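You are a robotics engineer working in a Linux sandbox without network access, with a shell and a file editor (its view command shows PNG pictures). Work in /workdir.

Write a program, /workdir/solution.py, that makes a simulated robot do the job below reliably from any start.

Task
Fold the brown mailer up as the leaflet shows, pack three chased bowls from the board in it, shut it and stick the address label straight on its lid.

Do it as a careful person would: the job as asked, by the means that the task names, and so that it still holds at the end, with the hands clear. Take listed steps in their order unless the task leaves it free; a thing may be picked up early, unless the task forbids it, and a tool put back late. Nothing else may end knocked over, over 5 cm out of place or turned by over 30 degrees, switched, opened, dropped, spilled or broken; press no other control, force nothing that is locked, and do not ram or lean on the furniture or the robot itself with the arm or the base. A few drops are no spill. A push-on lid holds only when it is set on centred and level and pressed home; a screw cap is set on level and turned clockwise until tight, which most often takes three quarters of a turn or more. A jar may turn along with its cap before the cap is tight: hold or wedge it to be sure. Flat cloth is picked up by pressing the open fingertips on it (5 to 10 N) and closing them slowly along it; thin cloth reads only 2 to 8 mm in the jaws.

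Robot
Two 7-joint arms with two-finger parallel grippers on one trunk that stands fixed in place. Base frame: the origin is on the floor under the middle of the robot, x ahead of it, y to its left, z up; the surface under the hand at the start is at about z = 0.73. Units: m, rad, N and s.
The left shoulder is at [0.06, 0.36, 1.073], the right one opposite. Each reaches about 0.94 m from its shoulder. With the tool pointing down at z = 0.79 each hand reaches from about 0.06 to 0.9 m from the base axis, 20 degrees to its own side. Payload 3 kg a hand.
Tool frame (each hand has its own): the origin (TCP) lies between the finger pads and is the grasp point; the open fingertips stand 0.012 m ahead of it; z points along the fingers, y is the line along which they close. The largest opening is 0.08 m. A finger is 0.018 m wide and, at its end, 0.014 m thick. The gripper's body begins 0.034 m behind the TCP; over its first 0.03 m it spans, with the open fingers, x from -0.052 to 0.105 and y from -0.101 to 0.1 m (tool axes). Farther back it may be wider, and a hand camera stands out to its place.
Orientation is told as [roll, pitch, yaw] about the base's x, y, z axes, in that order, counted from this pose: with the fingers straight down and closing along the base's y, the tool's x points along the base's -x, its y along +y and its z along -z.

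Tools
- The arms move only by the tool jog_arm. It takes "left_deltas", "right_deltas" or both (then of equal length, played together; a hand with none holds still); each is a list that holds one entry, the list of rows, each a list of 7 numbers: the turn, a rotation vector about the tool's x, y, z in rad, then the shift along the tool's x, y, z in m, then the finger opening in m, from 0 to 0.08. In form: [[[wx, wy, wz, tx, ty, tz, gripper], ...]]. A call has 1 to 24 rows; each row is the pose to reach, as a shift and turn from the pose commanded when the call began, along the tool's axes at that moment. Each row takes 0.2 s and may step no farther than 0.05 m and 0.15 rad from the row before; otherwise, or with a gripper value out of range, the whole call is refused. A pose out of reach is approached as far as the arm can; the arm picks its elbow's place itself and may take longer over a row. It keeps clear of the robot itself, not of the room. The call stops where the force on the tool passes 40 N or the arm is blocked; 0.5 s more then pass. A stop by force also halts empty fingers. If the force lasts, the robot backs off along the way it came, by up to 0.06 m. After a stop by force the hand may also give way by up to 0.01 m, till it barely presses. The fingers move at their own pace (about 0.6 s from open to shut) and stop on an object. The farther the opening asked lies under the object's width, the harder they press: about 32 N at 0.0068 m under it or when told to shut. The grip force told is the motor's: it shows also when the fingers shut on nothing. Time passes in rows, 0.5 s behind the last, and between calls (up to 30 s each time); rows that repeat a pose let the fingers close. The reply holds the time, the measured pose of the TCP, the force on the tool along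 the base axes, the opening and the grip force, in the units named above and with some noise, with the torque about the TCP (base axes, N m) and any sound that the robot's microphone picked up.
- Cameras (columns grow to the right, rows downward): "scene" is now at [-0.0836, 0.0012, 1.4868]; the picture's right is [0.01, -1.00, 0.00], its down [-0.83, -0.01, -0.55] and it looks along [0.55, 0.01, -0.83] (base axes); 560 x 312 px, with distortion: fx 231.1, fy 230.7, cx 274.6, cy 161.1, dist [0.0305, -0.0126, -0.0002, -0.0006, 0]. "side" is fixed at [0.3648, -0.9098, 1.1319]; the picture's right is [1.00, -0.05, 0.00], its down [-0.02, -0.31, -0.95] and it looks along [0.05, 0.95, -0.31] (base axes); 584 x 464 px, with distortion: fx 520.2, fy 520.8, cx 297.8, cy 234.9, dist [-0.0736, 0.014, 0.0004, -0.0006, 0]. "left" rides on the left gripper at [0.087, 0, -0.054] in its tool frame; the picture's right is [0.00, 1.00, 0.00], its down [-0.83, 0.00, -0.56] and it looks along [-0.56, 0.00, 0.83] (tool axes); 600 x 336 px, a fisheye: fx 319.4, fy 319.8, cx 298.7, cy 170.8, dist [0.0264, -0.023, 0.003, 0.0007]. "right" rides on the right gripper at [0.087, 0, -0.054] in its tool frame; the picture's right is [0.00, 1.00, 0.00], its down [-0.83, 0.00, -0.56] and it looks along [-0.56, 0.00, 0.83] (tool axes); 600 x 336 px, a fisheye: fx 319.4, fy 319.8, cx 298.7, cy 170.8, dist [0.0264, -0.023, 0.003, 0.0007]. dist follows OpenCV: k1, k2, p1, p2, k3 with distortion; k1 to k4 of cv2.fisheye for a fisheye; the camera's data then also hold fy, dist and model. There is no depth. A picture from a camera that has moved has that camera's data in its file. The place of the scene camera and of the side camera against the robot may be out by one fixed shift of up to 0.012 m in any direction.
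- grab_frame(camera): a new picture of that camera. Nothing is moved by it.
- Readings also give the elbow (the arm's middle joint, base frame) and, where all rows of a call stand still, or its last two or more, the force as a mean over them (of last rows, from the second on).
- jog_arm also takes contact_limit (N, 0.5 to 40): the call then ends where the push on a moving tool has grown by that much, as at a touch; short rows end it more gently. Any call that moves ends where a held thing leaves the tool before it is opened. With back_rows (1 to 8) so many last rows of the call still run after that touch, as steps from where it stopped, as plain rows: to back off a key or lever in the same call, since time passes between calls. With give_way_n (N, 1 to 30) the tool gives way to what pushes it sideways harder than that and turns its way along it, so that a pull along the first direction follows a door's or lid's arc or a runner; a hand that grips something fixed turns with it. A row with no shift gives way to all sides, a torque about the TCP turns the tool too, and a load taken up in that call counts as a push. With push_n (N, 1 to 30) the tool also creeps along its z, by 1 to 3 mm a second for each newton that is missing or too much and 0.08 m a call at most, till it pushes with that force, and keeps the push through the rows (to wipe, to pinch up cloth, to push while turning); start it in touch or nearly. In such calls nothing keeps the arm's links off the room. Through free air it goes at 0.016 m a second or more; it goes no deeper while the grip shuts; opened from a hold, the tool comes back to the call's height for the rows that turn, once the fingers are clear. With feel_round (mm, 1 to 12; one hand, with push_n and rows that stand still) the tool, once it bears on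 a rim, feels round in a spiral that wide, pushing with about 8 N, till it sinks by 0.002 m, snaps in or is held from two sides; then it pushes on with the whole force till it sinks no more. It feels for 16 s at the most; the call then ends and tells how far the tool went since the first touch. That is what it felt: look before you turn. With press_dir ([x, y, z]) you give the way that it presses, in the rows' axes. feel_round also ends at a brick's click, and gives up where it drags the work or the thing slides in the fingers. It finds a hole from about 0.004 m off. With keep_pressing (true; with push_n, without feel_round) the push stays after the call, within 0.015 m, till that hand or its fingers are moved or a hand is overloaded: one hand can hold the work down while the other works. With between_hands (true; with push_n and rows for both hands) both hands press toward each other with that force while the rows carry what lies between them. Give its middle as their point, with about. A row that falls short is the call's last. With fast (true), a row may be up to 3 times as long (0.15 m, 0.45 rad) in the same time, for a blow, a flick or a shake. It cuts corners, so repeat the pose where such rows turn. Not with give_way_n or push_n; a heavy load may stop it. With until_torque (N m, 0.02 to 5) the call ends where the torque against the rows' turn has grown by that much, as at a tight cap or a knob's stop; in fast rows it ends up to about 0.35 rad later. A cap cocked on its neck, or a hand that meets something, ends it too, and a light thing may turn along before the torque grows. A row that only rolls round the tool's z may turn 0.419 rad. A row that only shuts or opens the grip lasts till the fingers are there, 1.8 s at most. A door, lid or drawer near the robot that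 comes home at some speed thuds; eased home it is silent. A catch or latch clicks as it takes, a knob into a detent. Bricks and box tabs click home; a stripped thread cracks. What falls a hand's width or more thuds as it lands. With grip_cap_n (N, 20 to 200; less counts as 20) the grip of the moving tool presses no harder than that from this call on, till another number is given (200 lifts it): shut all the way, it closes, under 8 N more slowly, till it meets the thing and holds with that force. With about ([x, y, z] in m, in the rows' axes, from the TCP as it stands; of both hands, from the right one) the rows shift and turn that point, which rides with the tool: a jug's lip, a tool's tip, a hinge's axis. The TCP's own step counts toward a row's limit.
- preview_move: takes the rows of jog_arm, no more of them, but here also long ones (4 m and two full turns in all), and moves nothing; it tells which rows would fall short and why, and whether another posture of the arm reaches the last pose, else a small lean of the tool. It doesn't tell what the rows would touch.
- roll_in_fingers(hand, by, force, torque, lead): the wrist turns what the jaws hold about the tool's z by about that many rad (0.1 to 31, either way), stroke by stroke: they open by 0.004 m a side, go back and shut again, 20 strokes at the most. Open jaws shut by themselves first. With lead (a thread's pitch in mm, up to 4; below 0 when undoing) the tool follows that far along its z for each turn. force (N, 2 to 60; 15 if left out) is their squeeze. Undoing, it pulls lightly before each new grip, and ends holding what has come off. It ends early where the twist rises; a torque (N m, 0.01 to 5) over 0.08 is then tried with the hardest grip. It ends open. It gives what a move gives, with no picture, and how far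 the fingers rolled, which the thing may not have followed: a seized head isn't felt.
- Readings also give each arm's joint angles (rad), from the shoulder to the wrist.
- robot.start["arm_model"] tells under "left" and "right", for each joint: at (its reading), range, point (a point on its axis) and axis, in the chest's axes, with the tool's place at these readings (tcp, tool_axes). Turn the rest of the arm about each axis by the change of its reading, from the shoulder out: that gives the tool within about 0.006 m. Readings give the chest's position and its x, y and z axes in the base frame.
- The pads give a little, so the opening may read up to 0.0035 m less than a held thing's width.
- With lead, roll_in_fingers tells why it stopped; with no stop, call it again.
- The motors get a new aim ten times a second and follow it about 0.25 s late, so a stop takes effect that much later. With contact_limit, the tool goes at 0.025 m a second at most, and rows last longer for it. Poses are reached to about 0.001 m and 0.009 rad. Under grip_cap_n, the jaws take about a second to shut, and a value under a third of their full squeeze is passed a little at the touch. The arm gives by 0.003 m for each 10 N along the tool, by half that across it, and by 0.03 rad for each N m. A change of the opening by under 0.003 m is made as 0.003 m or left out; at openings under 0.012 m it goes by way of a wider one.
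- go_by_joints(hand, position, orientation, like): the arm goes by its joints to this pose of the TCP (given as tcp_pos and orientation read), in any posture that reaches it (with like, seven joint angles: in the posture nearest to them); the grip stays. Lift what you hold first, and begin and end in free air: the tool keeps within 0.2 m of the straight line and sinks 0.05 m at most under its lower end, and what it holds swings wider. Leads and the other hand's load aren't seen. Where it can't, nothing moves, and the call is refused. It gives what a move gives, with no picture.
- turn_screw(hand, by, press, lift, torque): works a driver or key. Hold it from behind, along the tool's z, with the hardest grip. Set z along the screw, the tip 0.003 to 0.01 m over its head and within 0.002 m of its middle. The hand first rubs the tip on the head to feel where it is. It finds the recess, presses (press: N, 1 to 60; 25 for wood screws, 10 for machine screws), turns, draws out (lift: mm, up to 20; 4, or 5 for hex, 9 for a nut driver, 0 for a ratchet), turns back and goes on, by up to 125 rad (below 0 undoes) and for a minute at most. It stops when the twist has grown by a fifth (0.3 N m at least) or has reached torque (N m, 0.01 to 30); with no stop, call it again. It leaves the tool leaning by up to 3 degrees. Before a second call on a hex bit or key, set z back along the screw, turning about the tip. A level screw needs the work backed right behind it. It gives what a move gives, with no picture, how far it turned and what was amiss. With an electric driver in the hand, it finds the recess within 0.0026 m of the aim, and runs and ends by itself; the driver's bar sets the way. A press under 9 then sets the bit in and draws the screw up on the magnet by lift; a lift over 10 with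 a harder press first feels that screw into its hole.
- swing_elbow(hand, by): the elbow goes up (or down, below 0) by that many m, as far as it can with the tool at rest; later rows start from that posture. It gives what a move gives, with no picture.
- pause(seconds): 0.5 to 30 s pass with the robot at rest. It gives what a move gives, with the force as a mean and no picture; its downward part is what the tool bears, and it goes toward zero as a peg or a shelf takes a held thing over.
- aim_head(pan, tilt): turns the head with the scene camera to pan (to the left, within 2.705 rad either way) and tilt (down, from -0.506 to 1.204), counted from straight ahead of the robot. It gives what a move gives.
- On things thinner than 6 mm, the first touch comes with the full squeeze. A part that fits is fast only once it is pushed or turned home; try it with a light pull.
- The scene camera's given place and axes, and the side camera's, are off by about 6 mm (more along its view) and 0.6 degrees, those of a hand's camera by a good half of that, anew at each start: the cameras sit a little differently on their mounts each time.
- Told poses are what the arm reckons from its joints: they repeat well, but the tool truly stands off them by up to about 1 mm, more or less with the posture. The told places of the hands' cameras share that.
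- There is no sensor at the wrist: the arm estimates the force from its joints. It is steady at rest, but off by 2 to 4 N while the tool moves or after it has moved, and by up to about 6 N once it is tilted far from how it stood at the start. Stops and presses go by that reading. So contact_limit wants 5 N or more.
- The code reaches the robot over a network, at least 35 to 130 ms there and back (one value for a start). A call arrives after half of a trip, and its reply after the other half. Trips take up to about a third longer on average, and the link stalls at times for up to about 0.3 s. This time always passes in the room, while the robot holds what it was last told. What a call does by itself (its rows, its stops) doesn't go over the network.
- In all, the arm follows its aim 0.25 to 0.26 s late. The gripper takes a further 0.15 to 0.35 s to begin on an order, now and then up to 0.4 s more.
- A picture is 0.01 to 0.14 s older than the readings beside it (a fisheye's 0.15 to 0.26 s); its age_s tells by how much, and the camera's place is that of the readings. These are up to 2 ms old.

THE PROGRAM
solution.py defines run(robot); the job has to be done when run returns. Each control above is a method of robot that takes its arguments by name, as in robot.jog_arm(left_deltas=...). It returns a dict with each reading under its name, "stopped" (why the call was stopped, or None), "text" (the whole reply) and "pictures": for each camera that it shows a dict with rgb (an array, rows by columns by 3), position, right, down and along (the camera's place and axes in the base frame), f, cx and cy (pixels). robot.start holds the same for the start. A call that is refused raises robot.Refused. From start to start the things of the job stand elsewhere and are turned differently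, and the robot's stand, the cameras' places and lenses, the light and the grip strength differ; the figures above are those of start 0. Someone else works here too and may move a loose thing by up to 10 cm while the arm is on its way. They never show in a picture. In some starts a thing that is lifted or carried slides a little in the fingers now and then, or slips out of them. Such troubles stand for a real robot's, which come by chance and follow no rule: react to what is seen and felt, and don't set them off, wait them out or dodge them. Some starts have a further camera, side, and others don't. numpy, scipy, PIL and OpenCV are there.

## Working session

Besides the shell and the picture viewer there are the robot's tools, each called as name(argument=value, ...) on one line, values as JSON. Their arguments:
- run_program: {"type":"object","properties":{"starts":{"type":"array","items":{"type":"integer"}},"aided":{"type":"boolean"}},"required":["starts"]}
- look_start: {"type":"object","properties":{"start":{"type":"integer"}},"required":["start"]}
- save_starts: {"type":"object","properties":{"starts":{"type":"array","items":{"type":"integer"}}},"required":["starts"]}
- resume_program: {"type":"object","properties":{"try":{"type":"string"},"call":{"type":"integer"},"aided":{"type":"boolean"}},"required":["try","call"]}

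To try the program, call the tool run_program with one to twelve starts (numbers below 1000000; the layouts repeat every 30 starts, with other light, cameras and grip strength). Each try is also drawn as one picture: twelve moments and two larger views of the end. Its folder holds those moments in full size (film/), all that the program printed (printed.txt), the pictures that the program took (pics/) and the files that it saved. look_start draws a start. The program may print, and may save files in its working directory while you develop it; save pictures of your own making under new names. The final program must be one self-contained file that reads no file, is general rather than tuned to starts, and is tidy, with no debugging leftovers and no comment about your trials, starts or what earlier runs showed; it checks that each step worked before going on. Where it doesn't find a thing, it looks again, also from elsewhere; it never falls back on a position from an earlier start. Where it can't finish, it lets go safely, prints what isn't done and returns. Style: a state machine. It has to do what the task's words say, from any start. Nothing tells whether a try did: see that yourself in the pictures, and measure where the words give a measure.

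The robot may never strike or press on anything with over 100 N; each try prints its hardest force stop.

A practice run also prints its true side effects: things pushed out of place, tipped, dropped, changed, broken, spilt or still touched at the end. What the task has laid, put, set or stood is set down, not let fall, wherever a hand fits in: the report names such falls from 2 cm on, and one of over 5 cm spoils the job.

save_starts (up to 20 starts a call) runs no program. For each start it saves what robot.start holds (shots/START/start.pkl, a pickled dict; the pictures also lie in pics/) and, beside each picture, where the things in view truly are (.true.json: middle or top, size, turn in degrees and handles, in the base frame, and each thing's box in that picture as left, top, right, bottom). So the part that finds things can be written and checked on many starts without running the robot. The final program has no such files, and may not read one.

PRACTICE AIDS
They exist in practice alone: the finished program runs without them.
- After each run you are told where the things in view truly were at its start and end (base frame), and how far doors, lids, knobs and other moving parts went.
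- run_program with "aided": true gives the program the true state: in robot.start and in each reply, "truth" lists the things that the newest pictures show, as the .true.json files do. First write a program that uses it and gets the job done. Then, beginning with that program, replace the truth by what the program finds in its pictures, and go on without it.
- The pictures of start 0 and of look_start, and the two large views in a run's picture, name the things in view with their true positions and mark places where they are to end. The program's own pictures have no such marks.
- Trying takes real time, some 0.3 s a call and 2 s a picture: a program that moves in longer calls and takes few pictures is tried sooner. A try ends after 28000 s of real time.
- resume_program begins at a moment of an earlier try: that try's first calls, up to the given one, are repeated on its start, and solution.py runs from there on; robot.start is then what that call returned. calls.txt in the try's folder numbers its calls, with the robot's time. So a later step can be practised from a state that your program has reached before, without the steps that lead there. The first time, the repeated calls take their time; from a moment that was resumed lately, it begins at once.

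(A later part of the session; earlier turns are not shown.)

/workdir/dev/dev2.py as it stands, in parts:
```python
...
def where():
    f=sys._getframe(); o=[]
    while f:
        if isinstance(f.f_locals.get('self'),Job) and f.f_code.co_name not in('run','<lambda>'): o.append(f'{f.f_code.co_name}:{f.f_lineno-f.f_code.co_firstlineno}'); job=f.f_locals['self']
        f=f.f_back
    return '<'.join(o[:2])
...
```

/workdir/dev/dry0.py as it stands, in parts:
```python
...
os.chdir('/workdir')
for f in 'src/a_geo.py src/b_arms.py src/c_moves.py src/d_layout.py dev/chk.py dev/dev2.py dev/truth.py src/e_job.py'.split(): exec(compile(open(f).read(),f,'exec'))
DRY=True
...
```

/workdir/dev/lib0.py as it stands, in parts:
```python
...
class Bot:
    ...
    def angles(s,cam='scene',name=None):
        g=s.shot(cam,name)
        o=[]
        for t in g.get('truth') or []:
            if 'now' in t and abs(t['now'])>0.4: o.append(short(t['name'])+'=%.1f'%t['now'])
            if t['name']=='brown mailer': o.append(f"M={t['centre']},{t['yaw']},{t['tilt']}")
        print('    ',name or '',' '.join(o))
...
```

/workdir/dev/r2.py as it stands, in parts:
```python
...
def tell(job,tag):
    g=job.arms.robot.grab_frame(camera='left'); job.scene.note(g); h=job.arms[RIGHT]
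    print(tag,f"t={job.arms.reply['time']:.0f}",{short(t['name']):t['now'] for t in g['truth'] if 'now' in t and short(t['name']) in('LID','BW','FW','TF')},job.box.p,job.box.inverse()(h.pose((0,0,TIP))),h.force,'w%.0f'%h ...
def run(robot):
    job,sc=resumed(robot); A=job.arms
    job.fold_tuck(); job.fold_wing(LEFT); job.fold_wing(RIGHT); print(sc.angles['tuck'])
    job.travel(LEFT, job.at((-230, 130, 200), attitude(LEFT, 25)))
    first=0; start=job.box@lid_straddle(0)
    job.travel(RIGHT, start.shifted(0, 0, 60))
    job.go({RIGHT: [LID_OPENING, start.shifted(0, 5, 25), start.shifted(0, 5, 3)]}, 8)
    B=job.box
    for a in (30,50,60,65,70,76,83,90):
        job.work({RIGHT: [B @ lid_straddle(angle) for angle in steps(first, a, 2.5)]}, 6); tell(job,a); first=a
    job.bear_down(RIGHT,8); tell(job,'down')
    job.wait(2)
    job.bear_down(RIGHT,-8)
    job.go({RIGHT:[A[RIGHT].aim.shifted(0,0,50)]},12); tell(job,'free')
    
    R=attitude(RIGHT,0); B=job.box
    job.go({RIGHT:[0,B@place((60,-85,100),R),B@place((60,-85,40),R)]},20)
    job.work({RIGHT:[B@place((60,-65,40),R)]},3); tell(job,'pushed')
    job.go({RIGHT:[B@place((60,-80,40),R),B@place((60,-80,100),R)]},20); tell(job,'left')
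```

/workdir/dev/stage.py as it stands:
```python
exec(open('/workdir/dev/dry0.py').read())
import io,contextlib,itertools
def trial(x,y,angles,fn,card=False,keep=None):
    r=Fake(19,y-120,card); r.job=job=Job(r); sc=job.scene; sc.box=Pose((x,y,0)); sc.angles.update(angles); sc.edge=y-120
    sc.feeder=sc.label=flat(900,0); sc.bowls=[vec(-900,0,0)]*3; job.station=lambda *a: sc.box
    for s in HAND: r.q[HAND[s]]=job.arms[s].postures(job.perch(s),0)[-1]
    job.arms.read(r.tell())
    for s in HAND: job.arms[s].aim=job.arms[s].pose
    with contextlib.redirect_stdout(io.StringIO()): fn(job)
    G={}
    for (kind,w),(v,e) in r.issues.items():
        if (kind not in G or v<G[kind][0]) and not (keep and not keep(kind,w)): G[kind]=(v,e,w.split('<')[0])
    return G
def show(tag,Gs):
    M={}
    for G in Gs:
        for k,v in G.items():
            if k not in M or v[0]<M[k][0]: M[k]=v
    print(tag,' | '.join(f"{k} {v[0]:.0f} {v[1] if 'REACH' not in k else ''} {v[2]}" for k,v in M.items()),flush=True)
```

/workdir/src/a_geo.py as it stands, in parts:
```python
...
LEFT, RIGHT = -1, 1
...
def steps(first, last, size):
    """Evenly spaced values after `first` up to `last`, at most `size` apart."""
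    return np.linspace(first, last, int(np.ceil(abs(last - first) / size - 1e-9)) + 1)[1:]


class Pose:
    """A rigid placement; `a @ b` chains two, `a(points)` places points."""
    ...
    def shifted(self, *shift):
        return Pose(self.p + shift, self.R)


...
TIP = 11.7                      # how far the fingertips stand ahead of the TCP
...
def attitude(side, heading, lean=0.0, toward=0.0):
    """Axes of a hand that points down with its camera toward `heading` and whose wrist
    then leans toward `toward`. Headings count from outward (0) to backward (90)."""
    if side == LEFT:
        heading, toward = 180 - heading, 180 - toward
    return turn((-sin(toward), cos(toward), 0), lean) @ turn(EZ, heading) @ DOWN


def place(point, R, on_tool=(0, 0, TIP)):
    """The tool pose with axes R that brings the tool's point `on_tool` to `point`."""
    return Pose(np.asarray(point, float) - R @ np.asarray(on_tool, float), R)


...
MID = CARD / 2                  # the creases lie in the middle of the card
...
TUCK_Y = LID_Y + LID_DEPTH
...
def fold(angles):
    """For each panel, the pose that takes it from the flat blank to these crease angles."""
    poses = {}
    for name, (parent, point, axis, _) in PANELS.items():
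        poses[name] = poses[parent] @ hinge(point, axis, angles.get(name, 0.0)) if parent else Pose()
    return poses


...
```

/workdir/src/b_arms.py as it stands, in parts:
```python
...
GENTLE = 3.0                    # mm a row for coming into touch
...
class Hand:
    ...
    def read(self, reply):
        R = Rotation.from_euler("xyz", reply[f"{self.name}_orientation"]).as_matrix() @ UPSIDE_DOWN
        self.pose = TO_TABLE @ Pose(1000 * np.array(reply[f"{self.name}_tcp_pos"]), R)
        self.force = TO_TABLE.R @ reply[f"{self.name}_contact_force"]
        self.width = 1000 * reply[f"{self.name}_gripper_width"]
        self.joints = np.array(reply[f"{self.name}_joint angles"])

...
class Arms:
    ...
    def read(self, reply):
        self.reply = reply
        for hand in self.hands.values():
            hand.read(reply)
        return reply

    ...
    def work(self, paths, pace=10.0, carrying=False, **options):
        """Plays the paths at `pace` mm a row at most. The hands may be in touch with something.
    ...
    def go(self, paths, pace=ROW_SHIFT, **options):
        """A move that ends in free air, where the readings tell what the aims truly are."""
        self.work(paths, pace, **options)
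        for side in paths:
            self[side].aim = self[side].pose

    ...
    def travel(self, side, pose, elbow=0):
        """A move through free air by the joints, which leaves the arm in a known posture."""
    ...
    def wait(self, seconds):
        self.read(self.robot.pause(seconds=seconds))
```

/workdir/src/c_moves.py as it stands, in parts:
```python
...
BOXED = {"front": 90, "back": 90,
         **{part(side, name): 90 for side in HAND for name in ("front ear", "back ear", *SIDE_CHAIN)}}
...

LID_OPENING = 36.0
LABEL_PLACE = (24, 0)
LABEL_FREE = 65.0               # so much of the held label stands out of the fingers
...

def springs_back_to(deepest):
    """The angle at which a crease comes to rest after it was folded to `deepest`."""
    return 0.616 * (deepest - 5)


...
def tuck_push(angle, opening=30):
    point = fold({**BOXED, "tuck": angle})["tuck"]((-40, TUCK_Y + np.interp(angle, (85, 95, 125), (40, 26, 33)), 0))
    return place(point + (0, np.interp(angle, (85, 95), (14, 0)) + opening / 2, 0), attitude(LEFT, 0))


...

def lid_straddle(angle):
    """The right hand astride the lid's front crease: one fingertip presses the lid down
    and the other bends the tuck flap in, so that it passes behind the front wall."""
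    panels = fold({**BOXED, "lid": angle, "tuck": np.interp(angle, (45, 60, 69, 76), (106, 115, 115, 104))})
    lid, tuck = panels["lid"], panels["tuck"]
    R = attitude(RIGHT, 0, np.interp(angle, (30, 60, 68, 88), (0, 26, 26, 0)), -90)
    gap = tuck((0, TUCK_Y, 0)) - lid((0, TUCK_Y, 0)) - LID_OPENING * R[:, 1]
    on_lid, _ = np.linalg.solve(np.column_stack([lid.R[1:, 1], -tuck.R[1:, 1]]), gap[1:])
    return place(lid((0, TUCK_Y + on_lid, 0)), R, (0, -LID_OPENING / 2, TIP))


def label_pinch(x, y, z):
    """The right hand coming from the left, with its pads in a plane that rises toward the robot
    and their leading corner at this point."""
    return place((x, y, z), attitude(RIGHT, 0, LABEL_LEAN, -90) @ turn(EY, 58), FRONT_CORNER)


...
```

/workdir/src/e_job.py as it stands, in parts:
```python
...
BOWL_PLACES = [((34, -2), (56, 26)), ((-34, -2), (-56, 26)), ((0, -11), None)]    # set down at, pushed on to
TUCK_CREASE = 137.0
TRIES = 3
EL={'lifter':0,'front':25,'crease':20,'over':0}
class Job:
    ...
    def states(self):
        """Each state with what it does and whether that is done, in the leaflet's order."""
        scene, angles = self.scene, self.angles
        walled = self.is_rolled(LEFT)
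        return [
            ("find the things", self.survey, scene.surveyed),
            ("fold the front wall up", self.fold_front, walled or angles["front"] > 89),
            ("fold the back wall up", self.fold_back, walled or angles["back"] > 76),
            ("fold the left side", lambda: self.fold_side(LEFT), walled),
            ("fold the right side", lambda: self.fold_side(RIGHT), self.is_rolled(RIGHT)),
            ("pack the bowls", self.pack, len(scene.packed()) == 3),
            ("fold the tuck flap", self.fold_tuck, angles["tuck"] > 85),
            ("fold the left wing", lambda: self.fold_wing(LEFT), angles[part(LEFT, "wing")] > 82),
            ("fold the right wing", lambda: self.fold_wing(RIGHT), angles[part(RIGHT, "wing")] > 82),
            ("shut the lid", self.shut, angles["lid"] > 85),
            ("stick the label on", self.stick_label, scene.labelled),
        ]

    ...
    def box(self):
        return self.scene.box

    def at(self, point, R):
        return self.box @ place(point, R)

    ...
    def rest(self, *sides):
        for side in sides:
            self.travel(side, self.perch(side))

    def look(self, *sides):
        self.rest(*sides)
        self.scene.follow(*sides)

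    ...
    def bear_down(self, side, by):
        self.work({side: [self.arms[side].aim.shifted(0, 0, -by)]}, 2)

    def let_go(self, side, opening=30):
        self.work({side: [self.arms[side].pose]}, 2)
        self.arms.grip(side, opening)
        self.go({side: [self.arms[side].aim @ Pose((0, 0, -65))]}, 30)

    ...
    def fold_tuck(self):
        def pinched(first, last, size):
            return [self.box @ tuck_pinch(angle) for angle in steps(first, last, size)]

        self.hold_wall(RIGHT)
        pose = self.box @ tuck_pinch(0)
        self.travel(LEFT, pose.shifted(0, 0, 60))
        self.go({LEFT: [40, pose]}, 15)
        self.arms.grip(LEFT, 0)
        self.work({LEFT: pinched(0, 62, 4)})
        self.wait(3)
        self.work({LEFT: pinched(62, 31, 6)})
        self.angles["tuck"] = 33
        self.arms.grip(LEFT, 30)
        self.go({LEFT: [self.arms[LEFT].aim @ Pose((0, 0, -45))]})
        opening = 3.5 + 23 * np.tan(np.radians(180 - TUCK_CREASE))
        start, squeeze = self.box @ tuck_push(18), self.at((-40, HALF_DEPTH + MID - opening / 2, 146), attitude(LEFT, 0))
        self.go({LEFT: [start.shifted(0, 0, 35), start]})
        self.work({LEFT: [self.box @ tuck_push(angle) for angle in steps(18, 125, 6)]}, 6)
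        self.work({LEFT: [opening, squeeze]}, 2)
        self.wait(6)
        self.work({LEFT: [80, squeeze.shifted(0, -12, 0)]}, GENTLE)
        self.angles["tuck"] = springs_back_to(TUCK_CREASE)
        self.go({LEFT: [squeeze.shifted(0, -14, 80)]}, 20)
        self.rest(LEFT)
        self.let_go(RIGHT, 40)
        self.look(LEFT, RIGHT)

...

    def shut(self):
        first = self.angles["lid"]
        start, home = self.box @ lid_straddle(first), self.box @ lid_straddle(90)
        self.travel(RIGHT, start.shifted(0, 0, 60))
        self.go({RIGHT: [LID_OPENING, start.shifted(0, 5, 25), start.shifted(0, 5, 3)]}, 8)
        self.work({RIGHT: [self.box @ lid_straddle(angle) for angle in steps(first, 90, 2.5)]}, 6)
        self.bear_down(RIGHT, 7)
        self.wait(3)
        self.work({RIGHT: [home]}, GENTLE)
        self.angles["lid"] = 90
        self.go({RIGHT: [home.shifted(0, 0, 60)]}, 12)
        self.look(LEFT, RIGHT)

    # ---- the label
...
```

resume_program(try="058_start19", call=310, aided=true)

```text
start 19: the program ran to its end; ended at 705 s after 96 calls; force stops 0; side effects: none; picture: runs/062_start19/film.png
truly, at the start (base frame, m): brown mailer middle [0.546, 0.001, 0.731], turned -90.0 degrees; chased bowl middle [0.619, 0.35, 0.751], turned -71.0 degrees; brown mailer inside top [0.55, 0.001, 0.733], turned -90.0 degrees; chased bowl middle [0.529, 0.318, 0.751], turned -71.0 degrees; chased bowl middle [0.709, 0.381, 0.751], turned -71.0 degrees; address label middle [0.528, -0.323, 0.805], turned -92.0 degrees; brown mailer right front ear middle [0.462, -0.125, 0.731], turned to -0.0 degrees (shut 90.0, open 0.0); brown mailer front wall middle [0.461, 0.001, 0.731], turned to 0.0 degrees (shut 90.0, open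 0.0); brown mailer right outer wall middle [0.546, -0.129, 0.731], turned to -0.0 degrees (shut 90.0, open 0.0); brown mailer right wall top middle [0.546, -0.159, 0.731], turned to 0.0 degrees (shut 90.0, open 0.0); brown mailer right inner wall middle [0.546, -0.188, 0.731], turned to 0.0 degrees (shut 90.0, open 0.0); brown mailer right back ear middle [0.631, -0.125, 0.731], turned to 0.0 degrees (shut 90.0, open 0.0); brown mailer back wall middle [0.632, 0.001, 0.731], turned to -0.0 degrees (shut 90.0, open 0.0); brown mailer left front ear middle [0.462, 0.127, 0.731], turned to -0.0 degrees (shut 90.0, open 0.0); brown mailer left outer wall middle [0.546, 0.131, 0.731], turned to -0.0 degrees (shut 90.0, open 0.0); board middle [0.619, 0.35, 0.735], turned -71.0 degrees
truly, at the end (base frame, m): brown mailer middle [0.522, 0.006, 0.731], turned -87.0 degrees; chased bowl middle [0.548, -0.037, 0.744], turned -63.0 degrees; brown mailer inside top [0.526, 0.007, 0.733], turned -87.0 degrees; chased bowl middle [0.542, 0.057, 0.744], turned -78.0 degrees; chased bowl middle [0.509, 0.006, 0.744], turned -67.0 degrees; address label middle [0.528, -0.323, 0.805], turned -92.0 degrees; brown mailer front wall middle [0.463, 0.003, 0.758], turned to 89.5 degrees (shut 90.0, open 0.0); brown mailer tuck flap middle [0.466, 0.003, 0.758], turned to 89.0 degrees (shut 90.0, open 0.0); brown mailer right front ear middle [0.494, -0.096, 0.757], turned to 89.5 degrees (shut 90.0, open 0.0); brown mailer right wall top middle [0.527, -0.094, 0.784], turned to 91.3 degrees (shut 90.0, open 0.0); brown mailer lid middle [0.522, 0.006, 0.783], turned to 90.6 degrees (shut 90.0, open 0.0); brown mailer right lid wing middle [0.527, -0.086, 0.764], turned to 88.8 degrees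 (shut 90.0, open 0.0); brown mailer right inner wall middle [0.527, -0.09, 0.758], turned to 87.9 degrees (shut 90.0, open 0.0); brown mailer right outer wall middle [0.528, -0.097, 0.758], turned to 89.5 degrees (shut 90.0, open 0.0); brown mailer right back ear middle [0.56, -0.092, 0.756], turned to 89.5 degrees (shut 90.0, open 0.0); brown mailer back wall middle [0.58, 0.01, 0.758], turned to 91.0 degrees (shut 90.0, open 0.0)
truly, parts that move: brown mailer right front ear turns from 90 (shut) to 0 (open) degrees: -0 at the start, -67.9 to 145.4 on the way, 89.5 at the end; brown mailer front wall turns from 90 (shut) to 0 (open) degrees: 0 at the start, 0 to 159.2 on the way, 89.5 at the end; brown mailer right outer wall turns from 90 (shut) to 0 (open) degrees: -0 at the start, -0 to 90.5 on the way, 89.5 at the end; brown mailer right wall top turns from 90 (shut) to 0 (open) degrees: 0 at the start, 0 to 99.1 on the way, 91.3 at the end; brown mailer right inner wall turns from 90 (shut) to 0 (open) degrees: 0 at the start, 0 to 108.6 on the way, 87.9 at the end; brown mailer right back ear turns from 90 (shut) to 0 (open) degrees: 0 at the start, -29.2 to 136.7 on the way, 89.5 at the end; brown mailer back wall turns from 90 (shut) to 0 (open) degrees: -0 at the start, -0 to 148.5 on the way, 91 at the end; brown mailer left front ear turns from 90 (shut) to 0 (open) degrees: -0 at the start, -67.9 to 147.2 on the way, 89.5 at the end
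   <1 t=551> M=-3,506,y1 d=0,0,0
   <2 t=599> M=-4,506,y1 d=-1,0,0 L=[327.3  16.3  75. ] y-3.0 t0
   <3 t=635> M=-5,507,y1 d=-1,1,0 L=[328.3  15.3  75. ] y-3.0 t0
   <4 t=672> M=-5,508,y1 d=0,1,0 L=[328.3  14.3  75. ] y-3.0 t0
79.1
30 t=682 {'TF': 106.9, 'LID': 26.2, 'FW': 89.9, 'BW': 91.5} [ -5. 508.   0.] [ -0.5  -1.6 135. ] [1.6 1.  7.7] w36
50 t=684 {'TF': 110.2, 'LID': 47.7, 'FW': 89.9, 'BW': 91.5} [ -5. 509.   0.] [ -0.4 -24.7 106.6] [ 4.2 -2.   6.3] w36
60 t=686 {'TF': 109.3, 'LID': 59.3, 'FW': 89.9, 'BW': 91.4} [ -4. 513.   0.] [ -0.9 -32.9  89.4] [ 3.  -3.5  6.4] w36
65 t=687 {'TF': 104.8, 'LID': 64.6, 'FW': 89.9, 'BW': 91.4} [ -5. 515.   0.] [  0.1 -36.8  82.4] [ 2.9 -2.1  5.3] w37
70 t=688 {'TF': 102.2, 'LID': 70.1, 'FW': 89.8, 'BW': 91.4} [ -5. 516.   0.] [ -0.2 -39.5  75.4] [ 1.6 -0.2  2.9] w36
76 t=689 {'TF': 100.6, 'LID': 75.1, 'FW': 89.8, 'BW': 91.4} [ -5. 515.   0.] [ -0.4 -42.3  70.5] [ 1.2 -0.5  4.4] w36
83 t=691 {'TF': 96.7, 'LID': 82.0, 'FW': 89.8, 'BW': 91.4} [ -5. 514.   0.] [ -0.3 -42.6  63.5] [ 2.1 -2.2  2.9] w36
90 t=692 {'TF': 91.5, 'FW': 89.0, 'LID': 88.0, 'BW': 91.4} [ -5. 514.   0.] [ -0.4 -44.2  56.9] [0.  0.9 4.3] w36
down t=693 {'TF': 88.6, 'FW': 89.0, 'LID': 90.9, 'BW': 91.4} [ -5. 514.   0.] [ -0.3 -44.2  52.5] [ 2.9 -1.  13.5] w36
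free t=699 {'LID': 90.9, 'FW': 89.1, 'TF': 88.6, 'BW': 91.4} [ -5. 514.   0.] [  0.3 -45.4 104.7] [ 1.3 -0.8  0.5] w36
pushed t=703 {'FW': 89.5, 'TF': 89.0, 'LID': 90.6, 'BW': 91.0} [ -6. 522.   0.] [ 58.5 -75.1  40.5] [ 1.8 -2.6  0.3] w0
left t=705 {'FW': 89.5, 'TF': 89.0, 'LID': 90.6, 'BW': 91.0} [ -6. 522.   0.] [ 57.9 -90.  100.6] [ 1.7 -0.3  0.3] w0
```

```bash
cd /workdir; python3 - <<'E'
s=open('src/c_moves.py').read()
a=s.index('def lid_straddle(angle):'); b=s.index('def label_pinch')
s=s[:a]+'''def lid_straddle(angle):
    """Opening and pose of a hand astride the lid's front crease: one fingertip presses the lid down
    and the other bends the tuck flap in, so that it passes behind the front wall."""
    opening = np.interp(angle, (46, 60, 70, 84), (80, 50, 52, 57))
    point = fold({**BOXED, "lid": angle})["lid"]((0, TUCK_Y - np.interp(angle, (0, 42), (24, 54)), 0))
    return opening, place(point, attitude(RIGHT, 0), (0, -opening / 2, TIP))


'''+s[b:]
s=s.replace("LID_OPENING = 36.0\n","")
open('src/c_moves.py','w').write(s)
s=open('src/e_job.py').read()
a=s.index("        opening = 3.5 + 23"); b=s.index("        self.rest(LEFT)\n        self.let_go(RIGHT, 40)")
s=s[:a]+'''        start, end = self.box @ tuck_push(18), self.box @ tuck_push(125)
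        self.go({LEFT: [start.shifted(0, 0, 35), start]})
        self.work({LEFT: [self.box @ tuck_push(angle) for angle in steps(18, 125, 6)]}, 6)
        self.wait(5)
        self.work({LEFT: [80, end.shifted(0, -16, 0)]}, GENTLE)
        self.angles["tuck"] = springs_back_to(125)
        self.go({LEFT: [end.shifted(0, -18, 80)]}, 20)
'''+s[b:]
s=s.replace("TUCK_CREASE = 137.0\n","").replace('angles["tuck"] > 85','angles["tuck"] > 60')
a=s.index('    def shut(self):'); b=s.index('        self.bear_down(RIGHT, 7)')
s=s[:a]+'''    def shut(self):
        def astride(first, last):
            poses = [lid_straddle(angle) for angle in steps(first, last, 1.5)]
            return [item for opening, pose in poses for item in (opening, self.box @ pose)]

        first = min(self.angles["lid"], 40)
        start, home = self.box @ lid_straddle(first)[1], self.box @ lid_straddle(90)[1]
        self.travel(RIGHT, start.shifted(0, 0, 70))
        self.go({RIGHT: [80, start.shifted(0, 6, 50), start.shifted(0, 6, 3)]}, 10)
        self.work({RIGHT: astride(first, 60)}, 6)
        self.wait(0.5)
        self.work({RIGHT: astride(60, 90)}, 6)
'''+s[b:]
open('src/e_job.py','w').write(s)
s=open('dev/r2.py').read()
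a=s.index("    first=0; start"); b=s.index("    job.bear_down(RIGHT,8)")
s=s[:a]+'''    first=0; start=job.box@lid_straddle(0)[1]; B=job.box
    job.travel(RIGHT, start.shifted(0, 0, 70))
    job.go({RIGHT: [80, start.shifted(0, 6, 50), start.shifted(0, 6, 3)]}, 10)
    for a in (25,46,54,60,64,68,76,90):
        job.work({RIGHT: [i for o,p in map(lid_straddle,steps(first, a, 1.5)) for i in (o,B@p)]}, 6); tell(job,a); first=a
'''+s[b:]
open('dev/r2.py','w').write(s)
E
dev/mk2 r2.py
```

```text
(no output)
```

resume_program(try="058_start19", call=310, aided=true)

```text
start 19: the program crashed; ended at 694 s after 77 calls; force stops 4, the hardest at 44 N; side effects: parcel lid is still touched; parcel flap is still touched; picture: runs/063_start19/film.png
truly, at the start (base frame, m): brown mailer middle [0.546, 0.001, 0.731], turned -90.0 degrees; chased bowl middle [0.619, 0.35, 0.751], turned -71.0 degrees; brown mailer inside top [0.55, 0.001, 0.733], turned -90.0 degrees; chased bowl middle [0.529, 0.318, 0.751], turned -71.0 degrees; chased bowl middle [0.709, 0.381, 0.751], turned -71.0 degrees; address label middle [0.528, -0.323, 0.805], turned -92.0 degrees; brown mailer right front ear middle [0.462, -0.125, 0.731], turned to -0.0 degrees (shut 90.0, open 0.0); brown mailer front wall middle [0.461, 0.001, 0.731], turned to 0.0 degrees (shut 90.0, open 0.0); brown mailer right outer wall middle [0.546, -0.129, 0.731], turned to -0.0 degrees (shut 90.0, open 0.0); brown mailer right wall top middle [0.546, -0.159, 0.731], turned to 0.0 degrees (shut 90.0, open 0.0); brown mailer right inner wall middle [0.546, -0.188, 0.731], turned to 0.0 degrees (shut 90.0, open 0.0); brown mailer right back ear middle [0.631, -0.125, 0.731], turned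 to 0.0 degrees (shut 90.0, open 0.0); brown mailer back wall middle [0.632, 0.001, 0.731], turned to -0.0 degrees (shut 90.0, open 0.0); brown mailer left front ear middle [0.462, 0.127, 0.731], turned to -0.0 degrees (shut 90.0, open 0.0); brown mailer left outer wall middle [0.546, 0.131, 0.731], turned to -0.0 degrees (shut 90.0, open 0.0); board middle [0.619, 0.35, 0.735], turned -71.0 degrees
truly, at the end (base frame, m): brown mailer middle [0.485, 0.005, 0.731], turned -89.0 degrees; chased bowl middle [0.512, -0.04, 0.744], turned -65.0 degrees; brown mailer inside top [0.489, 0.005, 0.733], turned -89.0 degrees; chased bowl middle [0.512, 0.053, 0.744], turned -81.0 degrees; chased bowl middle [0.474, 0.003, 0.744], turned -70.0 degrees; address label middle [0.528, -0.323, 0.805], turned -92.0 degrees; brown mailer tuck flap middle [0.502, 0.005, 0.896], turned to 84.9 degrees (shut 90.0, open 0.0); brown mailer lid middle [0.534, 0.006, 0.841], turned to 7.5 degrees (shut 90.0, open 0.0); brown mailer left lid wing middle [0.513, 0.099, 0.84], turned to 86.6 degrees (shut 90.0, open 0.0); brown mailer right lid wing middle [0.516, -0.087, 0.84], turned to 88.5 degrees (shut 90.0, open 0.0); brown mailer back wall middle [0.544, 0.006, 0.758], turned to 91.4 degrees (shut 90.0, open 0.0); brown mailer front wall middle [0.426, 0.004, 0.758], turned to 89.9 degrees (shut 90.0, open 0.0); brown mailer left wall top middle [0.484, 0.105, 0.785], turned to 89.9 degrees (shut 90.0, open 0.0); brown mailer right wall top middle [0.487, -0.095, 0.784], turned to 92.0 degrees (shut 90.0, open 0.0); brown mailer left inner wall middle [0.484, 0.101, 0.758], turned to 89.4 degrees (shut 90.0, open 0.0); brown mailer right inner wall middle [0.487, -0.091, 0.758],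 turned to 87.2 degrees (shut 90.0, open 0.0)
truly, parts that move: brown mailer right front ear turns from 90 (shut) to 0 (open) degrees: -0 at the start, -0 to -0 on the way, -0 at the end; brown mailer front wall turns from 90 (shut) to 0 (open) degrees: 0 at the start, 0 to 89.9 on the way, 89.9 at the end; brown mailer right outer wall turns from 90 (shut) to 0 (open) degrees: -0 at the start, -0 to 90.4 on the way, 89.5 at the end; brown mailer right wall top turns from 90 (shut) to 0 (open) degrees: 0 at the start, 0 to 93.1 on the way, 92 at the end; brown mailer right inner wall turns from 90 (shut) to 0 (open) degrees: 0 at the start, 0 to 88.1 on the way, 87.2 at the end; brown mailer right back ear turns from 90 (shut) to 0 (open) degrees: 0 at the start, 0 to 0 on the way, 0 at the end; brown mailer back wall turns from 90 (shut) to 0 (open) degrees: -0 at the start, -0 to 91.5 on the way, 91.4 at the end; brown mailer left front ear turns from 90 (shut) to 0 (open) degrees: -0 at the start, -0 to -0 on the way, -0 at the end
   <1 t=551> M=-3,506,y1 d=0,0,0 FW=90
   <2 t=598> M=-5,506,y1 d=-2,0,0 L=[328.3  16.3  75. ] y-3.0 t0 RIW=87
   <3 t=634> M=-5,507,y1 d=0,1,0 L=[328.3  15.3  75. ] y-3.0 t0
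   <4 t=670> M=-5,509,y1 d=0,2,0 L=[328.3  13.3  75. ] y-3.0 t0
71.3
25 t=681 {'TF': 78.7, 'LID': 10.1, 'BW': 91.5, 'FW': 89.9} [ -5. 494.   0.] [ -0.1   5.3 121.8] [2.  2.1 5.4] w80
   !! stopped in row 14 (right hand): the force on the tool passed its limit at 40 N (the readings are from after the stop); the command t=685 
   !! stopped in row 8 (right hand): the force on the tool passed its limit at 44 N (the readings are from after the stop); the commande t=688 
   !! stopped in row 8 (right hand): the force on the tool passed its limit at 40 N (the readings are from after the stop); the commande t=691 
   !! stopped in row 8 (right hand): the force on the tool passed its limit at 40 N (the readings are from after the stop); the commande t=694 
Traceback (most recent call last):
  File "solution.py", line 1287, in run
    job.work({RIGHT: [i for o,p in map(lid_straddle,steps(first, a, 1.5)) for i in (o,B@p)]}, 6); tell(job,a); first=a
    ~~~~~~~~^^^^^^^^^^^^^^^^^^^^^^^^^^^^^^^^^^^^^^^^^^^^^^^^^^^^^^^^^^^^^^^^^^^^^^^^^^^^^^^^^^^^
  File "solution.py", line 357, in work
    raise Failed(trouble)
<run_path>.Failed: stopped in row 8 (right hand): the force on the tool passed its limit at 40 N (the readings are from after the stop); the commanded pose is now the measured one
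```

```bash
cd /workdir; python3 - <<'E'
s=open('src/c_moves.py').read()
a=s.index('    opening = np.interp(angle, (46, 60, 70, 84)'); b=s.index('    return opening, place(point, attitude(RIGHT, 0), (0, -opening')
s=s[:a]+'''    at, behind, opening = np.array(LID_STROKE, float).T
    behind, opening = np.interp(angle, at, behind), np.interp(angle, at, opening)
    point = fold({**BOXED, "lid": angle})["lid"]((0, TUCK_Y - behind, 0))
'''+s[b:]
s=s.replace("\n\ndef springs_back_to","""# Lid angle, distance of the rear fingertip from the front crease, opening.
LID_STROKE = [(0, 7, 36), (28, 24, 36), (39, 29, 36), (46, 56, 80), (50, 56, 77), (61, 56, 52), (70, 56, 53),
              (84, 56, 58)]


def springs_back_to""")
open('src/c_moves.py','w').write(s)
s=open('src/e_job.py').read()
s=s.replace("steps(first, last, 1.5)]","steps(first, last, 1.3)]")
open('src/e_job.py','w').write(s)
s=open('dev/r2.py').read()
s=s.replace("[80, start.shifted(0, 6, 50), start.shifted(0, 6, 3)]","[36, start.shifted(0, 5, 35), start.shifted(0, 5, 3)]").replace("(25,46,54,60,64,68,76,90)","(25,39,46,54,61,64,68,76,90)").replace("a, 1.5)","a, 1.3)")
open('dev/r2.py','w').write(s)
E
dev/mk2 r2.py
```

```text
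(no output)
```

resume_program(try="058_start19", call=310, aided=true)

```text
start 19: the program ran to its end; ended at 715 s after 97 calls; force stops 0; side effects: none; picture: runs/064_start19/film.png
truly, at the start (base frame, m): brown mailer middle [0.546, 0.001, 0.731], turned -90.0 degrees; chased bowl middle [0.619, 0.35, 0.751], turned -71.0 degrees; brown mailer inside top [0.55, 0.001, 0.733], turned -90.0 degrees; chased bowl middle [0.529, 0.318, 0.751], turned -71.0 degrees; chased bowl middle [0.709, 0.381, 0.751], turned -71.0 degrees; address label middle [0.528, -0.323, 0.805], turned -92.0 degrees; brown mailer right front ear middle [0.462, -0.125, 0.731], turned to -0.0 degrees (shut 90.0, open 0.0); brown mailer front wall middle [0.461, 0.001, 0.731], turned to 0.0 degrees (shut 90.0, open 0.0); brown mailer right outer wall middle [0.546, -0.129, 0.731], turned to -0.0 degrees (shut 90.0, open 0.0); brown mailer right wall top middle [0.546, -0.159, 0.731], turned to 0.0 degrees (shut 90.0, open 0.0); brown mailer right inner wall middle [0.546, -0.188, 0.731], turned to 0.0 degrees (shut 90.0, open 0.0); brown mailer right back ear middle [0.631, -0.125, 0.731], turned to 0.0 degrees (shut 90.0, open 0.0); brown mailer back wall middle [0.632, 0.001, 0.731], turned to -0.0 degrees (shut 90.0, open 0.0); brown mailer left front ear middle [0.462, 0.127, 0.731], turned to -0.0 degrees (shut 90.0, open 0.0); brown mailer left outer wall middle [0.546, 0.131, 0.731], turned to -0.0 degrees (shut 90.0, open 0.0); board middle [0.619, 0.35, 0.735], turned -71.0 degrees
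truly, at the end (base frame, m): brown mailer middle [0.545, 0.003, 0.731], turned -86.0 degrees; chased bowl middle [0.574, -0.052, 0.744], turned -73.0 degrees; brown mailer inside top [0.549, 0.003, 0.733], turned -86.0 degrees; chased bowl middle [0.568, 0.062, 0.744], turned -79.0 degrees; chased bowl middle [0.57, 0.005, 0.744], turned -62.0 degrees; address label middle [0.528, -0.323, 0.805], turned -92.0 degrees; brown mailer tuck flap middle [0.49, -0.001, 0.837], turned to 70.2 degrees (shut 90.0, open 0.0); brown mailer front wall middle [0.486, -0.001, 0.758], turned to 90.7 degrees (shut 90.0, open 0.0); brown mailer right lid wing middle [0.549, -0.09, 0.803], turned to 87.6 degrees (shut 90.0, open 0.0); brown mailer right front ear middle [0.519, -0.099, 0.756], turned to 89.5 degrees (shut 90.0, open 0.0); brown mailer lid middle [0.555, 0.004, 0.818], turned to 53.5 degrees (shut 90.0, open 0.0); brown mailer right wall top middle [0.552, -0.097, 0.784], turned to 91.8 degrees (shut 90.0, open 0.0); brown mailer right inner wall middle [0.551, -0.093, 0.758], turned to 87.4 degrees (shut 90.0, open 0.0); brown mailer right outer wall middle [0.552, -0.1, 0.758], turned to 89.5 degrees (shut 90.0, open 0.0); brown mailer left lid wing middle [0.536, 0.095, 0.803], turned to 88.6 degrees (shut 90.0, open 0.0); brown mailer back wall middle [0.603, 0.007, 0.758], turned to 91.4 degrees (shut 90.0, open 0.0)
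truly, parts that move: brown mailer right front ear turns from 90 (shut) to 0 (open) degrees: -0 at the start, -0 to 89.5 on the way, 89.5 at the end; brown mailer front wall turns from 90 (shut) to 0 (open) degrees: 0 at the start, 0 to 91.5 on the way, 90.7 at the end; brown mailer right outer wall turns from 90 (shut) to 0 (open) degrees: -0 at the start, -0 to 90.3 on the way, 89.5 at the end; brown mailer right wall top turns from 90 (shut) to 0 (open) degrees: 0 at the start, 0 to 93.4 on the way, 91.8 at the end; brown mailer right inner wall turns from 90 (shut) to 0 (open) degrees: 0 at the start, 0 to 88.3 on the way, 87.4 at the end; brown mailer right back ear turns from 90 (shut) to 0 (open) degrees: 0 at the start, 0 to 0 on the way, 0 at the end; brown mailer back wall turns from 90 (shut) to 0 (open) degrees: -0 at the start, -0 to 91.5 on the way, 91.4 at the end; brown mailer left front ear turns from 90 (shut) to 0 (open) degrees: -0 at the start, -0 to -0 on the way, -0 at the end
   <1 t=551> M=-3,506,y1 d=0,0,0 FW=90
   <2 t=598> M=-4,506,y1 d=-1,0,0 L=[327.3  16.3  75. ] y-3.0 t0 RIW=87
   <3 t=635> M=-4,506,y1 d=0,0,0 L=[327.3  16.3  75. ] y-3.0 t0
   <4 t=672> M=-4,507,y1 d=0,1,0 L=[327.3  15.3  75. ] y-3.0 t0
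72.0
25 t=684 {'TF': 74.7, 'FW': 89.9, 'LID': 72.4} [ -5. 519.   0.] [  0.4 -10.3 136.6] [ 3.7 -1.3  7.1] w36
39 t=687 {'TF': 66.9, 'LID': 55.9, 'FW': 89.9, 'BW': 89.8} [ -5. 541.   0.] [  1.9 -47.6 117.3] [ 1.3 -0.6  2.4] w36
46 t=689 {'TF': 66.9, 'LID': 64.6, 'FW': 89.9, 'BW': 90.5} [ -5. 541.   0.] [  2.4 -58.3  92.7] [ 1.3 -0.1  2.9] w80
54 t=691 {'TF': 66.9, 'LID': 68.2, 'FW': 89.9, 'BW': 91.2} [ -5. 539.   0.] [  2.1 -55.8  86.1] [ 1.2 -1.8  2.8] w68
61 t=694 {'TF': 66.9, 'LID': 71.7, 'FW': 89.9, 'BW': 91.4} [ -5. 536.   0.] [  0.9 -48.8  80.4] [ 0.9 -1.   3. ] w52
64 t=695 {'TF': 66.9, 'LID': 73.9, 'FW': 89.9, 'BW': 91.4} [ -5. 535.   0.] [  0.6 -49.   77.7] [ 0.3 -0.4  3.7] w52
68 t=697 {'TF': 66.9, 'LID': 76.3, 'FW': 89.9, 'BW': 91.4} [ -5. 534.   0.] [  0.8 -50.1  73.9] [0.1 1.4 3.2] w52
76 t=699 {'TF': 66.9, 'FW': 89.9, 'LID': 81.6, 'BW': 91.5} [ -5. 533.   0.] [  1.  -52.8  66.1] [0.6 1.4 3.3] w55
90 t=702 {'TF': 50.3, 'FW': 91.5, 'LID': 86.2, 'BW': 91.5} [ -5. 532.   0.] [  1.  -54.4  58.6] [ 3.9 -2.4 17.2] w58
down t=703 {'TF': 40.3, 'FW': 91.5, 'LID': 86.8, 'BW': 91.4} [ -5. 532.   0.] [  0.7 -53.9  57.5] [ 8.6 -6.2 30.1] w57
free t=709 {'TF': 55.5, 'LID': 60.0, 'FW': 90.9, 'BW': 91.4} [ -5. 530.   0.] [  1.5 -54.  101.3] [ 1.5  0.4 -1. ] w58
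pushed t=713 {'TF': 75.0, 'FW': 90.7, 'LID': 81.1, 'BW': 91.4} [ -3. 545.   0.] [ 52.4 -84.4  40.2] [ 2.6 -2.4  2.1] w0
left t=715 {'TF': 70.2, 'FW': 90.7, 'LID': 53.5, 'BW': 91.4} [ -3. 545.   0.] [ 51.3 -99.7 100.5] [ 1.6 -0.8  1.3] w0
```

```bash
cd /workdir; python3 - <<'E'
s=open('src/c_moves.py').read()
a=s.index('def lid_straddle(angle):'); b=s.index('def label_pinch')
s=s[:a]+'''def lid_draw(angle):
    """The right fingertips flat on the lid's front crease; they bear on it to draw it off upright."""
    crease = fold({**BOXED, "lid": angle})["lid"]((0, TUCK_Y, MID))
    return place(crease + (0, 6, MID + 0.5 - np.interp(angle, (15, 30), (3, 0))), attitude(RIGHT, 0))


def lid_straddle(lid, tuck, level=0.0):
    """Opening and pose of a hand with one fingertip on the lid and one on the tuck flap, which it
    bends to `tuck`. As `level` goes to 1 the hand rights itself about the fingertip on the lid."""
    panels = fold({**BOXED, "lid": lid, "tuck": tuck})
    on_lid = panels["lid"]((0, TUCK_Y - 35, 0))
    _, y, z = on_lid - panels["tuck"]((0, TUCK_Y + 30, 0))
    opening, lean = np.hypot(y, z) + 5 * level, np.degrees(np.arctan2(z, y)) * (1 - level)
    return opening, place(on_lid, attitude(RIGHT, 0, lean, -90), (0, -opening / 2, TIP))


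'''+s[b:]
a=s.index("# Lid angle, distance of"); b=s.index("\n\ndef springs_back_to")
s=s[:a]+s[b:]
open('src/c_moves.py','w').write(s)
s=open('src/e_job.py').read()
a=s.index('    def shut(self):'); b=s.index('        self.bear_down(RIGHT, 7)')
s=s[:a]+'''    def bend_lid(self):
        def drawn(first, last):
            return [self.box @ lid_draw(angle) for angle in steps(first, last, 3)]

        first = self.angles["lid"]
        start = self.box @ lid_draw(first)
        self.travel(RIGHT, start.shifted(0, 0, 70))
        self.go({RIGHT: [0, start.shifted(0, 0, 18)]}, 10)
        self.work({RIGHT: [start]}, GENTLE)
        self.work({RIGHT: drawn(first, 66)}, 6)
        self.wait(3)
        self.work({RIGHT: drawn(66, 38)}, 8)
        self.angles["lid"] = springs_back_to(66)
        self.go({RIGHT: [self.arms[RIGHT].aim.shifted(0, 0, 60)]}, 12)
        self.look(LEFT, RIGHT)

    def shut(self):
        def astride(states):
            poses = [lid_straddle(*state) for state in states]
            return [item for opening, pose in poses for item in (opening, self.box @ pose)]

        lid, tuck = self.angles["lid"], self.angles["tuck"]
        opening, start = astride([(lid, tuck)])
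        home = astride([(90, 114, 1)])[1]
        self.travel(RIGHT, start.shifted(0, 0, 70))
        self.go({RIGHT: [opening, start @ Pose((0, 0, -20))]}, 15)
        self.work({RIGHT: astride((angle, tuck) for angle in [lid, *steps(lid, 60, 3)])}, GENTLE)
        self.work({RIGHT: astride((60, angle) for angle in steps(tuck, 118, 4))}, GENTLE)
        self.wait(0.5)
        self.work({RIGHT: astride((angle, 118) for angle in steps(60, 70, 2))}, GENTLE)
        self.work({RIGHT: astride((angle, 114, min((angle - 70) / 8, 1)) for angle in steps(70, 90, 2))}, GENTLE)
'''+s[b:]
s=s.replace("""            ("shut the lid", self.shut""","""            ("bend the lid forward", self.bend_lid, angles["lid"] > 28),
            ("shut the lid", self.shut""")
open('src/e_job.py','w').write(s)
s=open('dev/r2.py').read()
a=s.index("    job.travel(LEFT, job.at((-230"); b=s.index("    R=attitude(RIGHT,0); B=job.box")
s=s[:a]+'''    job.bend_lid()
    job.travel(LEFT, job.at((-230, 130, 200), attitude(LEFT, 25))); tell(job,'bent')
    w=job.work
    def work(*a,**k):
        B=sc.box; w(*a,**k); tell(job,where()); sc.box=B
    job.work=work; job.look=lambda *a: tell(job,'end')
    job.shut(); job.work=w
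'''+s[b:]
open('dev/r2.py','w').write(s)
E
dev/mk2 r2.py; python3 - <<'E'
exec(open('/workdir/dev/stage.py').read())
for st in ((37,72),(60,72),(60,118),(66,118),(70,118),(72,114,.25),(74,114,.5),(78,114,1),(90,114,1)):
    o,p=lid_straddle(*st); print(st,round(o),p((0,-o/2,TIP)),p((0,o/2,TIP)),p((0,o/2+14,TIP)))
E
```

```text
(37, 72) 54 [  0.   12.4 119. ] [ -0.  -38.7 137.7] [ -0.  -51.8 142.5]
(60, 72) 54 [ 0.  -9.  95.7] [ -0.  -63.4  92.9] [ -0.  -77.4  92.2]
(60, 118) 36 [ 0.  -9.  95.7] [ -0.  -42.6  82. ] [ -0.  -55.6  76.7]
(66, 118) 36 [  0.  -12.9  88.4] [ -0.  -44.9  71.2] [ -0.  -57.2  64.6]
(70, 118) 36 [  0.  -15.1  83.3] [ -0.  -45.8  63.9] [ -0.  -57.7  56.4]
(72, 114, 0.25) 39 [  0.  -16.1  80.7] [ -0.  -51.9  64.3] [ -0.  -64.6  58.5]
(74, 114, 0.5) 41 [  0.  -16.9  78. ] [ -0.  -55.7  65.9] [ -0.  -69.1  61.7]
(78, 114, 1) 43 [  0.  -18.4  72.7] [  0.  -61.5  72.7] [  0.  -75.5  72.7]
(90, 114, 1) 43 [  0.  -20.4  56.2] [  0.  -63.5  56.2] [  0.  -77.5  56.2]
```

resume_program(try="058_start19", call=310, aided=true)

```text
start 19: the program ran to its end; ended at 729 s after 101 calls; force stops 0; side effects: none; picture: runs/065_start19/film.png
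truly, at the start (base frame, m): brown mailer middle [0.546, 0.001, 0.731], turned -90.0 degrees; chased bowl middle [0.619, 0.35, 0.751], turned -71.0 degrees; brown mailer inside top [0.55, 0.001, 0.733], turned -90.0 degrees; chased bowl middle [0.529, 0.318, 0.751], turned -71.0 degrees; chased bowl middle [0.709, 0.381, 0.751], turned -71.0 degrees; address label middle [0.528, -0.323, 0.805], turned -92.0 degrees; brown mailer right front ear middle [0.462, -0.125, 0.731], turned to -0.0 degrees (shut 90.0, open 0.0); brown mailer front wall middle [0.461, 0.001, 0.731], turned to 0.0 degrees (shut 90.0, open 0.0); brown mailer right outer wall middle [0.546, -0.129, 0.731], turned to -0.0 degrees (shut 90.0, open 0.0); brown mailer right wall top middle [0.546, -0.159, 0.731], turned to 0.0 degrees (shut 90.0, open 0.0); brown mailer right inner wall middle [0.546, -0.188, 0.731], turned to 0.0 degrees (shut 90.0, open 0.0); brown mailer right back ear middle [0.631, -0.125, 0.731], turned to 0.0 degrees (shut 90.0, open 0.0); brown mailer back wall middle [0.632, 0.001, 0.731], turned to -0.0 degrees (shut 90.0, open 0.0); brown mailer left front ear middle [0.462, 0.127, 0.731], turned to -0.0 degrees (shut 90.0, open 0.0); brown mailer left outer wall middle [0.546, 0.131, 0.731], turned to -0.0 degrees (shut 90.0, open 0.0); board middle [0.619, 0.35, 0.735], turned -71.0 degrees
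truly, at the end (base frame, m): brown mailer middle [0.545, 0.011, 0.731], turned -85.0 degrees; chased bowl middle [0.565, -0.036, 0.744], turned -62.0 degrees; brown mailer inside top [0.549, 0.011, 0.733], turned -85.0 degrees; chased bowl middle [0.56, 0.061, 0.744], turned -77.0 degrees; chased bowl middle [0.525, 0.006, 0.744], turned -67.0 degrees; address label middle [0.528, -0.323, 0.805], turned -92.0 degrees; brown mailer tuck flap middle [0.491, 0.007, 0.837], turned to 72.9 degrees (shut 90.0, open 0.0); brown mailer front wall middle [0.486, 0.006, 0.758], turned to 90.7 degrees (shut 90.0, open 0.0); brown mailer right lid wing middle [0.551, -0.081, 0.803], turned to 89.1 degrees (shut 90.0, open 0.0); brown mailer right front ear middle [0.52, -0.091, 0.756], turned to 89.5 degrees (shut 90.0, open 0.0); brown mailer right wall top middle [0.553, -0.089, 0.784], turned to 91.8 degrees (shut 90.0, open 0.0); brown mailer lid middle [0.556, 0.012, 0.818], turned to 53.0 degrees (shut 90.0, open 0.0); brown mailer right inner wall middle [0.553, -0.085, 0.758], turned to 87.4 degrees (shut 90.0, open 0.0); brown mailer right outer wall middle [0.553, -0.092, 0.758], turned to 89.5 degrees (shut 90.0, open 0.0); brown mailer left lid wing middle [0.536, 0.103, 0.803], turned to 88.0 degrees (shut 90.0, open 0.0); brown mailer back wall middle [0.603, 0.016, 0.758], turned to 91.3 degrees (shut 90.0, open 0.0)
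truly, parts that move: brown mailer right front ear turns from 90 (shut) to 0 (open) degrees: -0 at the start, -0 to 89.5 on the way, 89.5 at the end; brown mailer front wall turns from 90 (shut) to 0 (open) degrees: 0 at the start, 0 to 91.5 on the way, 90.7 at the end; brown mailer right outer wall turns from 90 (shut) to 0 (open) degrees: -0 at the start, -0 to 90.4 on the way, 89.5 at the end; brown mailer right wall top turns from 90 (shut) to 0 (open) degrees: 0 at the start, 0 to 93.1 on the way, 91.8 at the end; brown mailer right inner wall turns from 90 (shut) to 0 (open) degrees: 0 at the start, 0 to 88.3 on the way, 87.4 at the end; brown mailer right back ear turns from 90 (shut) to 0 (open) degrees: 0 at the start, 0 to 0 on the way, 0 at the end; brown mailer back wall turns from 90 (shut) to 0 (open) degrees: -0 at the start, -0 to 91.5 on the way, 91.3 at the end; brown mailer left front ear turns from 90 (shut) to 0 (open) degrees: -0 at the start, -0 to -0 on the way, -0 at the end
   <1 t=551> M=-3,506,y1 d=0,0,0 FW=90
   <2 t=598> M=-5,505,y1 d=-2,-1,0 L=[328.4  17.3  75. ] y-3.0 t0 RIW=87
   <3 t=634> M=-7,506,y1 d=-2,1,0 L=[330.3  16.2  75. ] y-3.0 t0
   <4 t=671> M=-7,507,y1 d=0,1,0 L=[330.3  15.2  75. ] y-3.0 t0
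72.8
   <5 t=693> M=-9,512,y1 d=-2,5,0 L=[332.2  10.2  75. ] y-3.0 t0 LID=36
bent t=696 {'TF': 72.9, 'LID': 36.0} [ -9. 512.   0.] [ 159.9 -117.5  234.6] [1.6 0.5 1.2] w0
shut:10 t=705 {'TF': 78.0, 'LID': 57.3, 'FW': 89.9, 'BW': 91.4} [ -9. 511.   0.] [ -0.5 -34.8  94.9] [ 2.5 -1.2  5.4] w54
shut:11 t=708 {'TF': 93.0, 'LID': 62.3, 'FW': 89.9, 'BW': 91.4} [ -9. 527.   0.] [  0.  -40.3  89.5] [ 1.1 -2.6  4.1] w36
shut:13 t=712 {'TF': 80.9, 'FW': 89.9, 'LID': 71.9, 'BW': 91.4} [ -9. 532.   0.] [ -0.4 -50.1  74.3] [ 1.3 -0.9  3.8] w36
shut:14 t=715 {'TF': 55.4, 'FW': 91.1, 'LID': 85.7, 'BW': 91.5} [ -9. 529.   0.] [ -0.4 -58.1  60.3] [ 4.4 -1.2 12.8] w44
bear_down:1<shut:15 t=717 {'TF': 44.0, 'FW': 91.5, 'LID': 86.6, 'BW': 91.4} [-10. 529.   0.] [  0.5 -57.7  58.4] [ 8.3 -6.1 24.7] w43
shut:17 t=722 {'TF': 39.4, 'FW': 91.5, 'LID': 86.8, 'BW': 91.5} [-10. 529.   0.] [  0.5 -58.1  58.5] [ 1.  -0.2 10.2] w44
end t=723 {'TF': 58.0, 'LID': 56.2, 'FW': 90.9, 'BW': 91.4} [-10. 528.   0.] [  0.9 -57.8 115.6] [2.4 0.1 0.6] w44
pushed t=727 {'TF': 81.3, 'FW': 90.7, 'LID': 76.1, 'BW': 91.3} [-11. 545.   0.] [ 54.6 -86.   39.7] [ 1.2 -3.2  2.9] w0
left t=729 {'TF': 72.9, 'FW': 90.7, 'LID': 53.0, 'BW': 91.3} [-11. 545.   0.] [  54.6 -101.4   99.8] [ 2.3  0.6 -0.1] w0
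```

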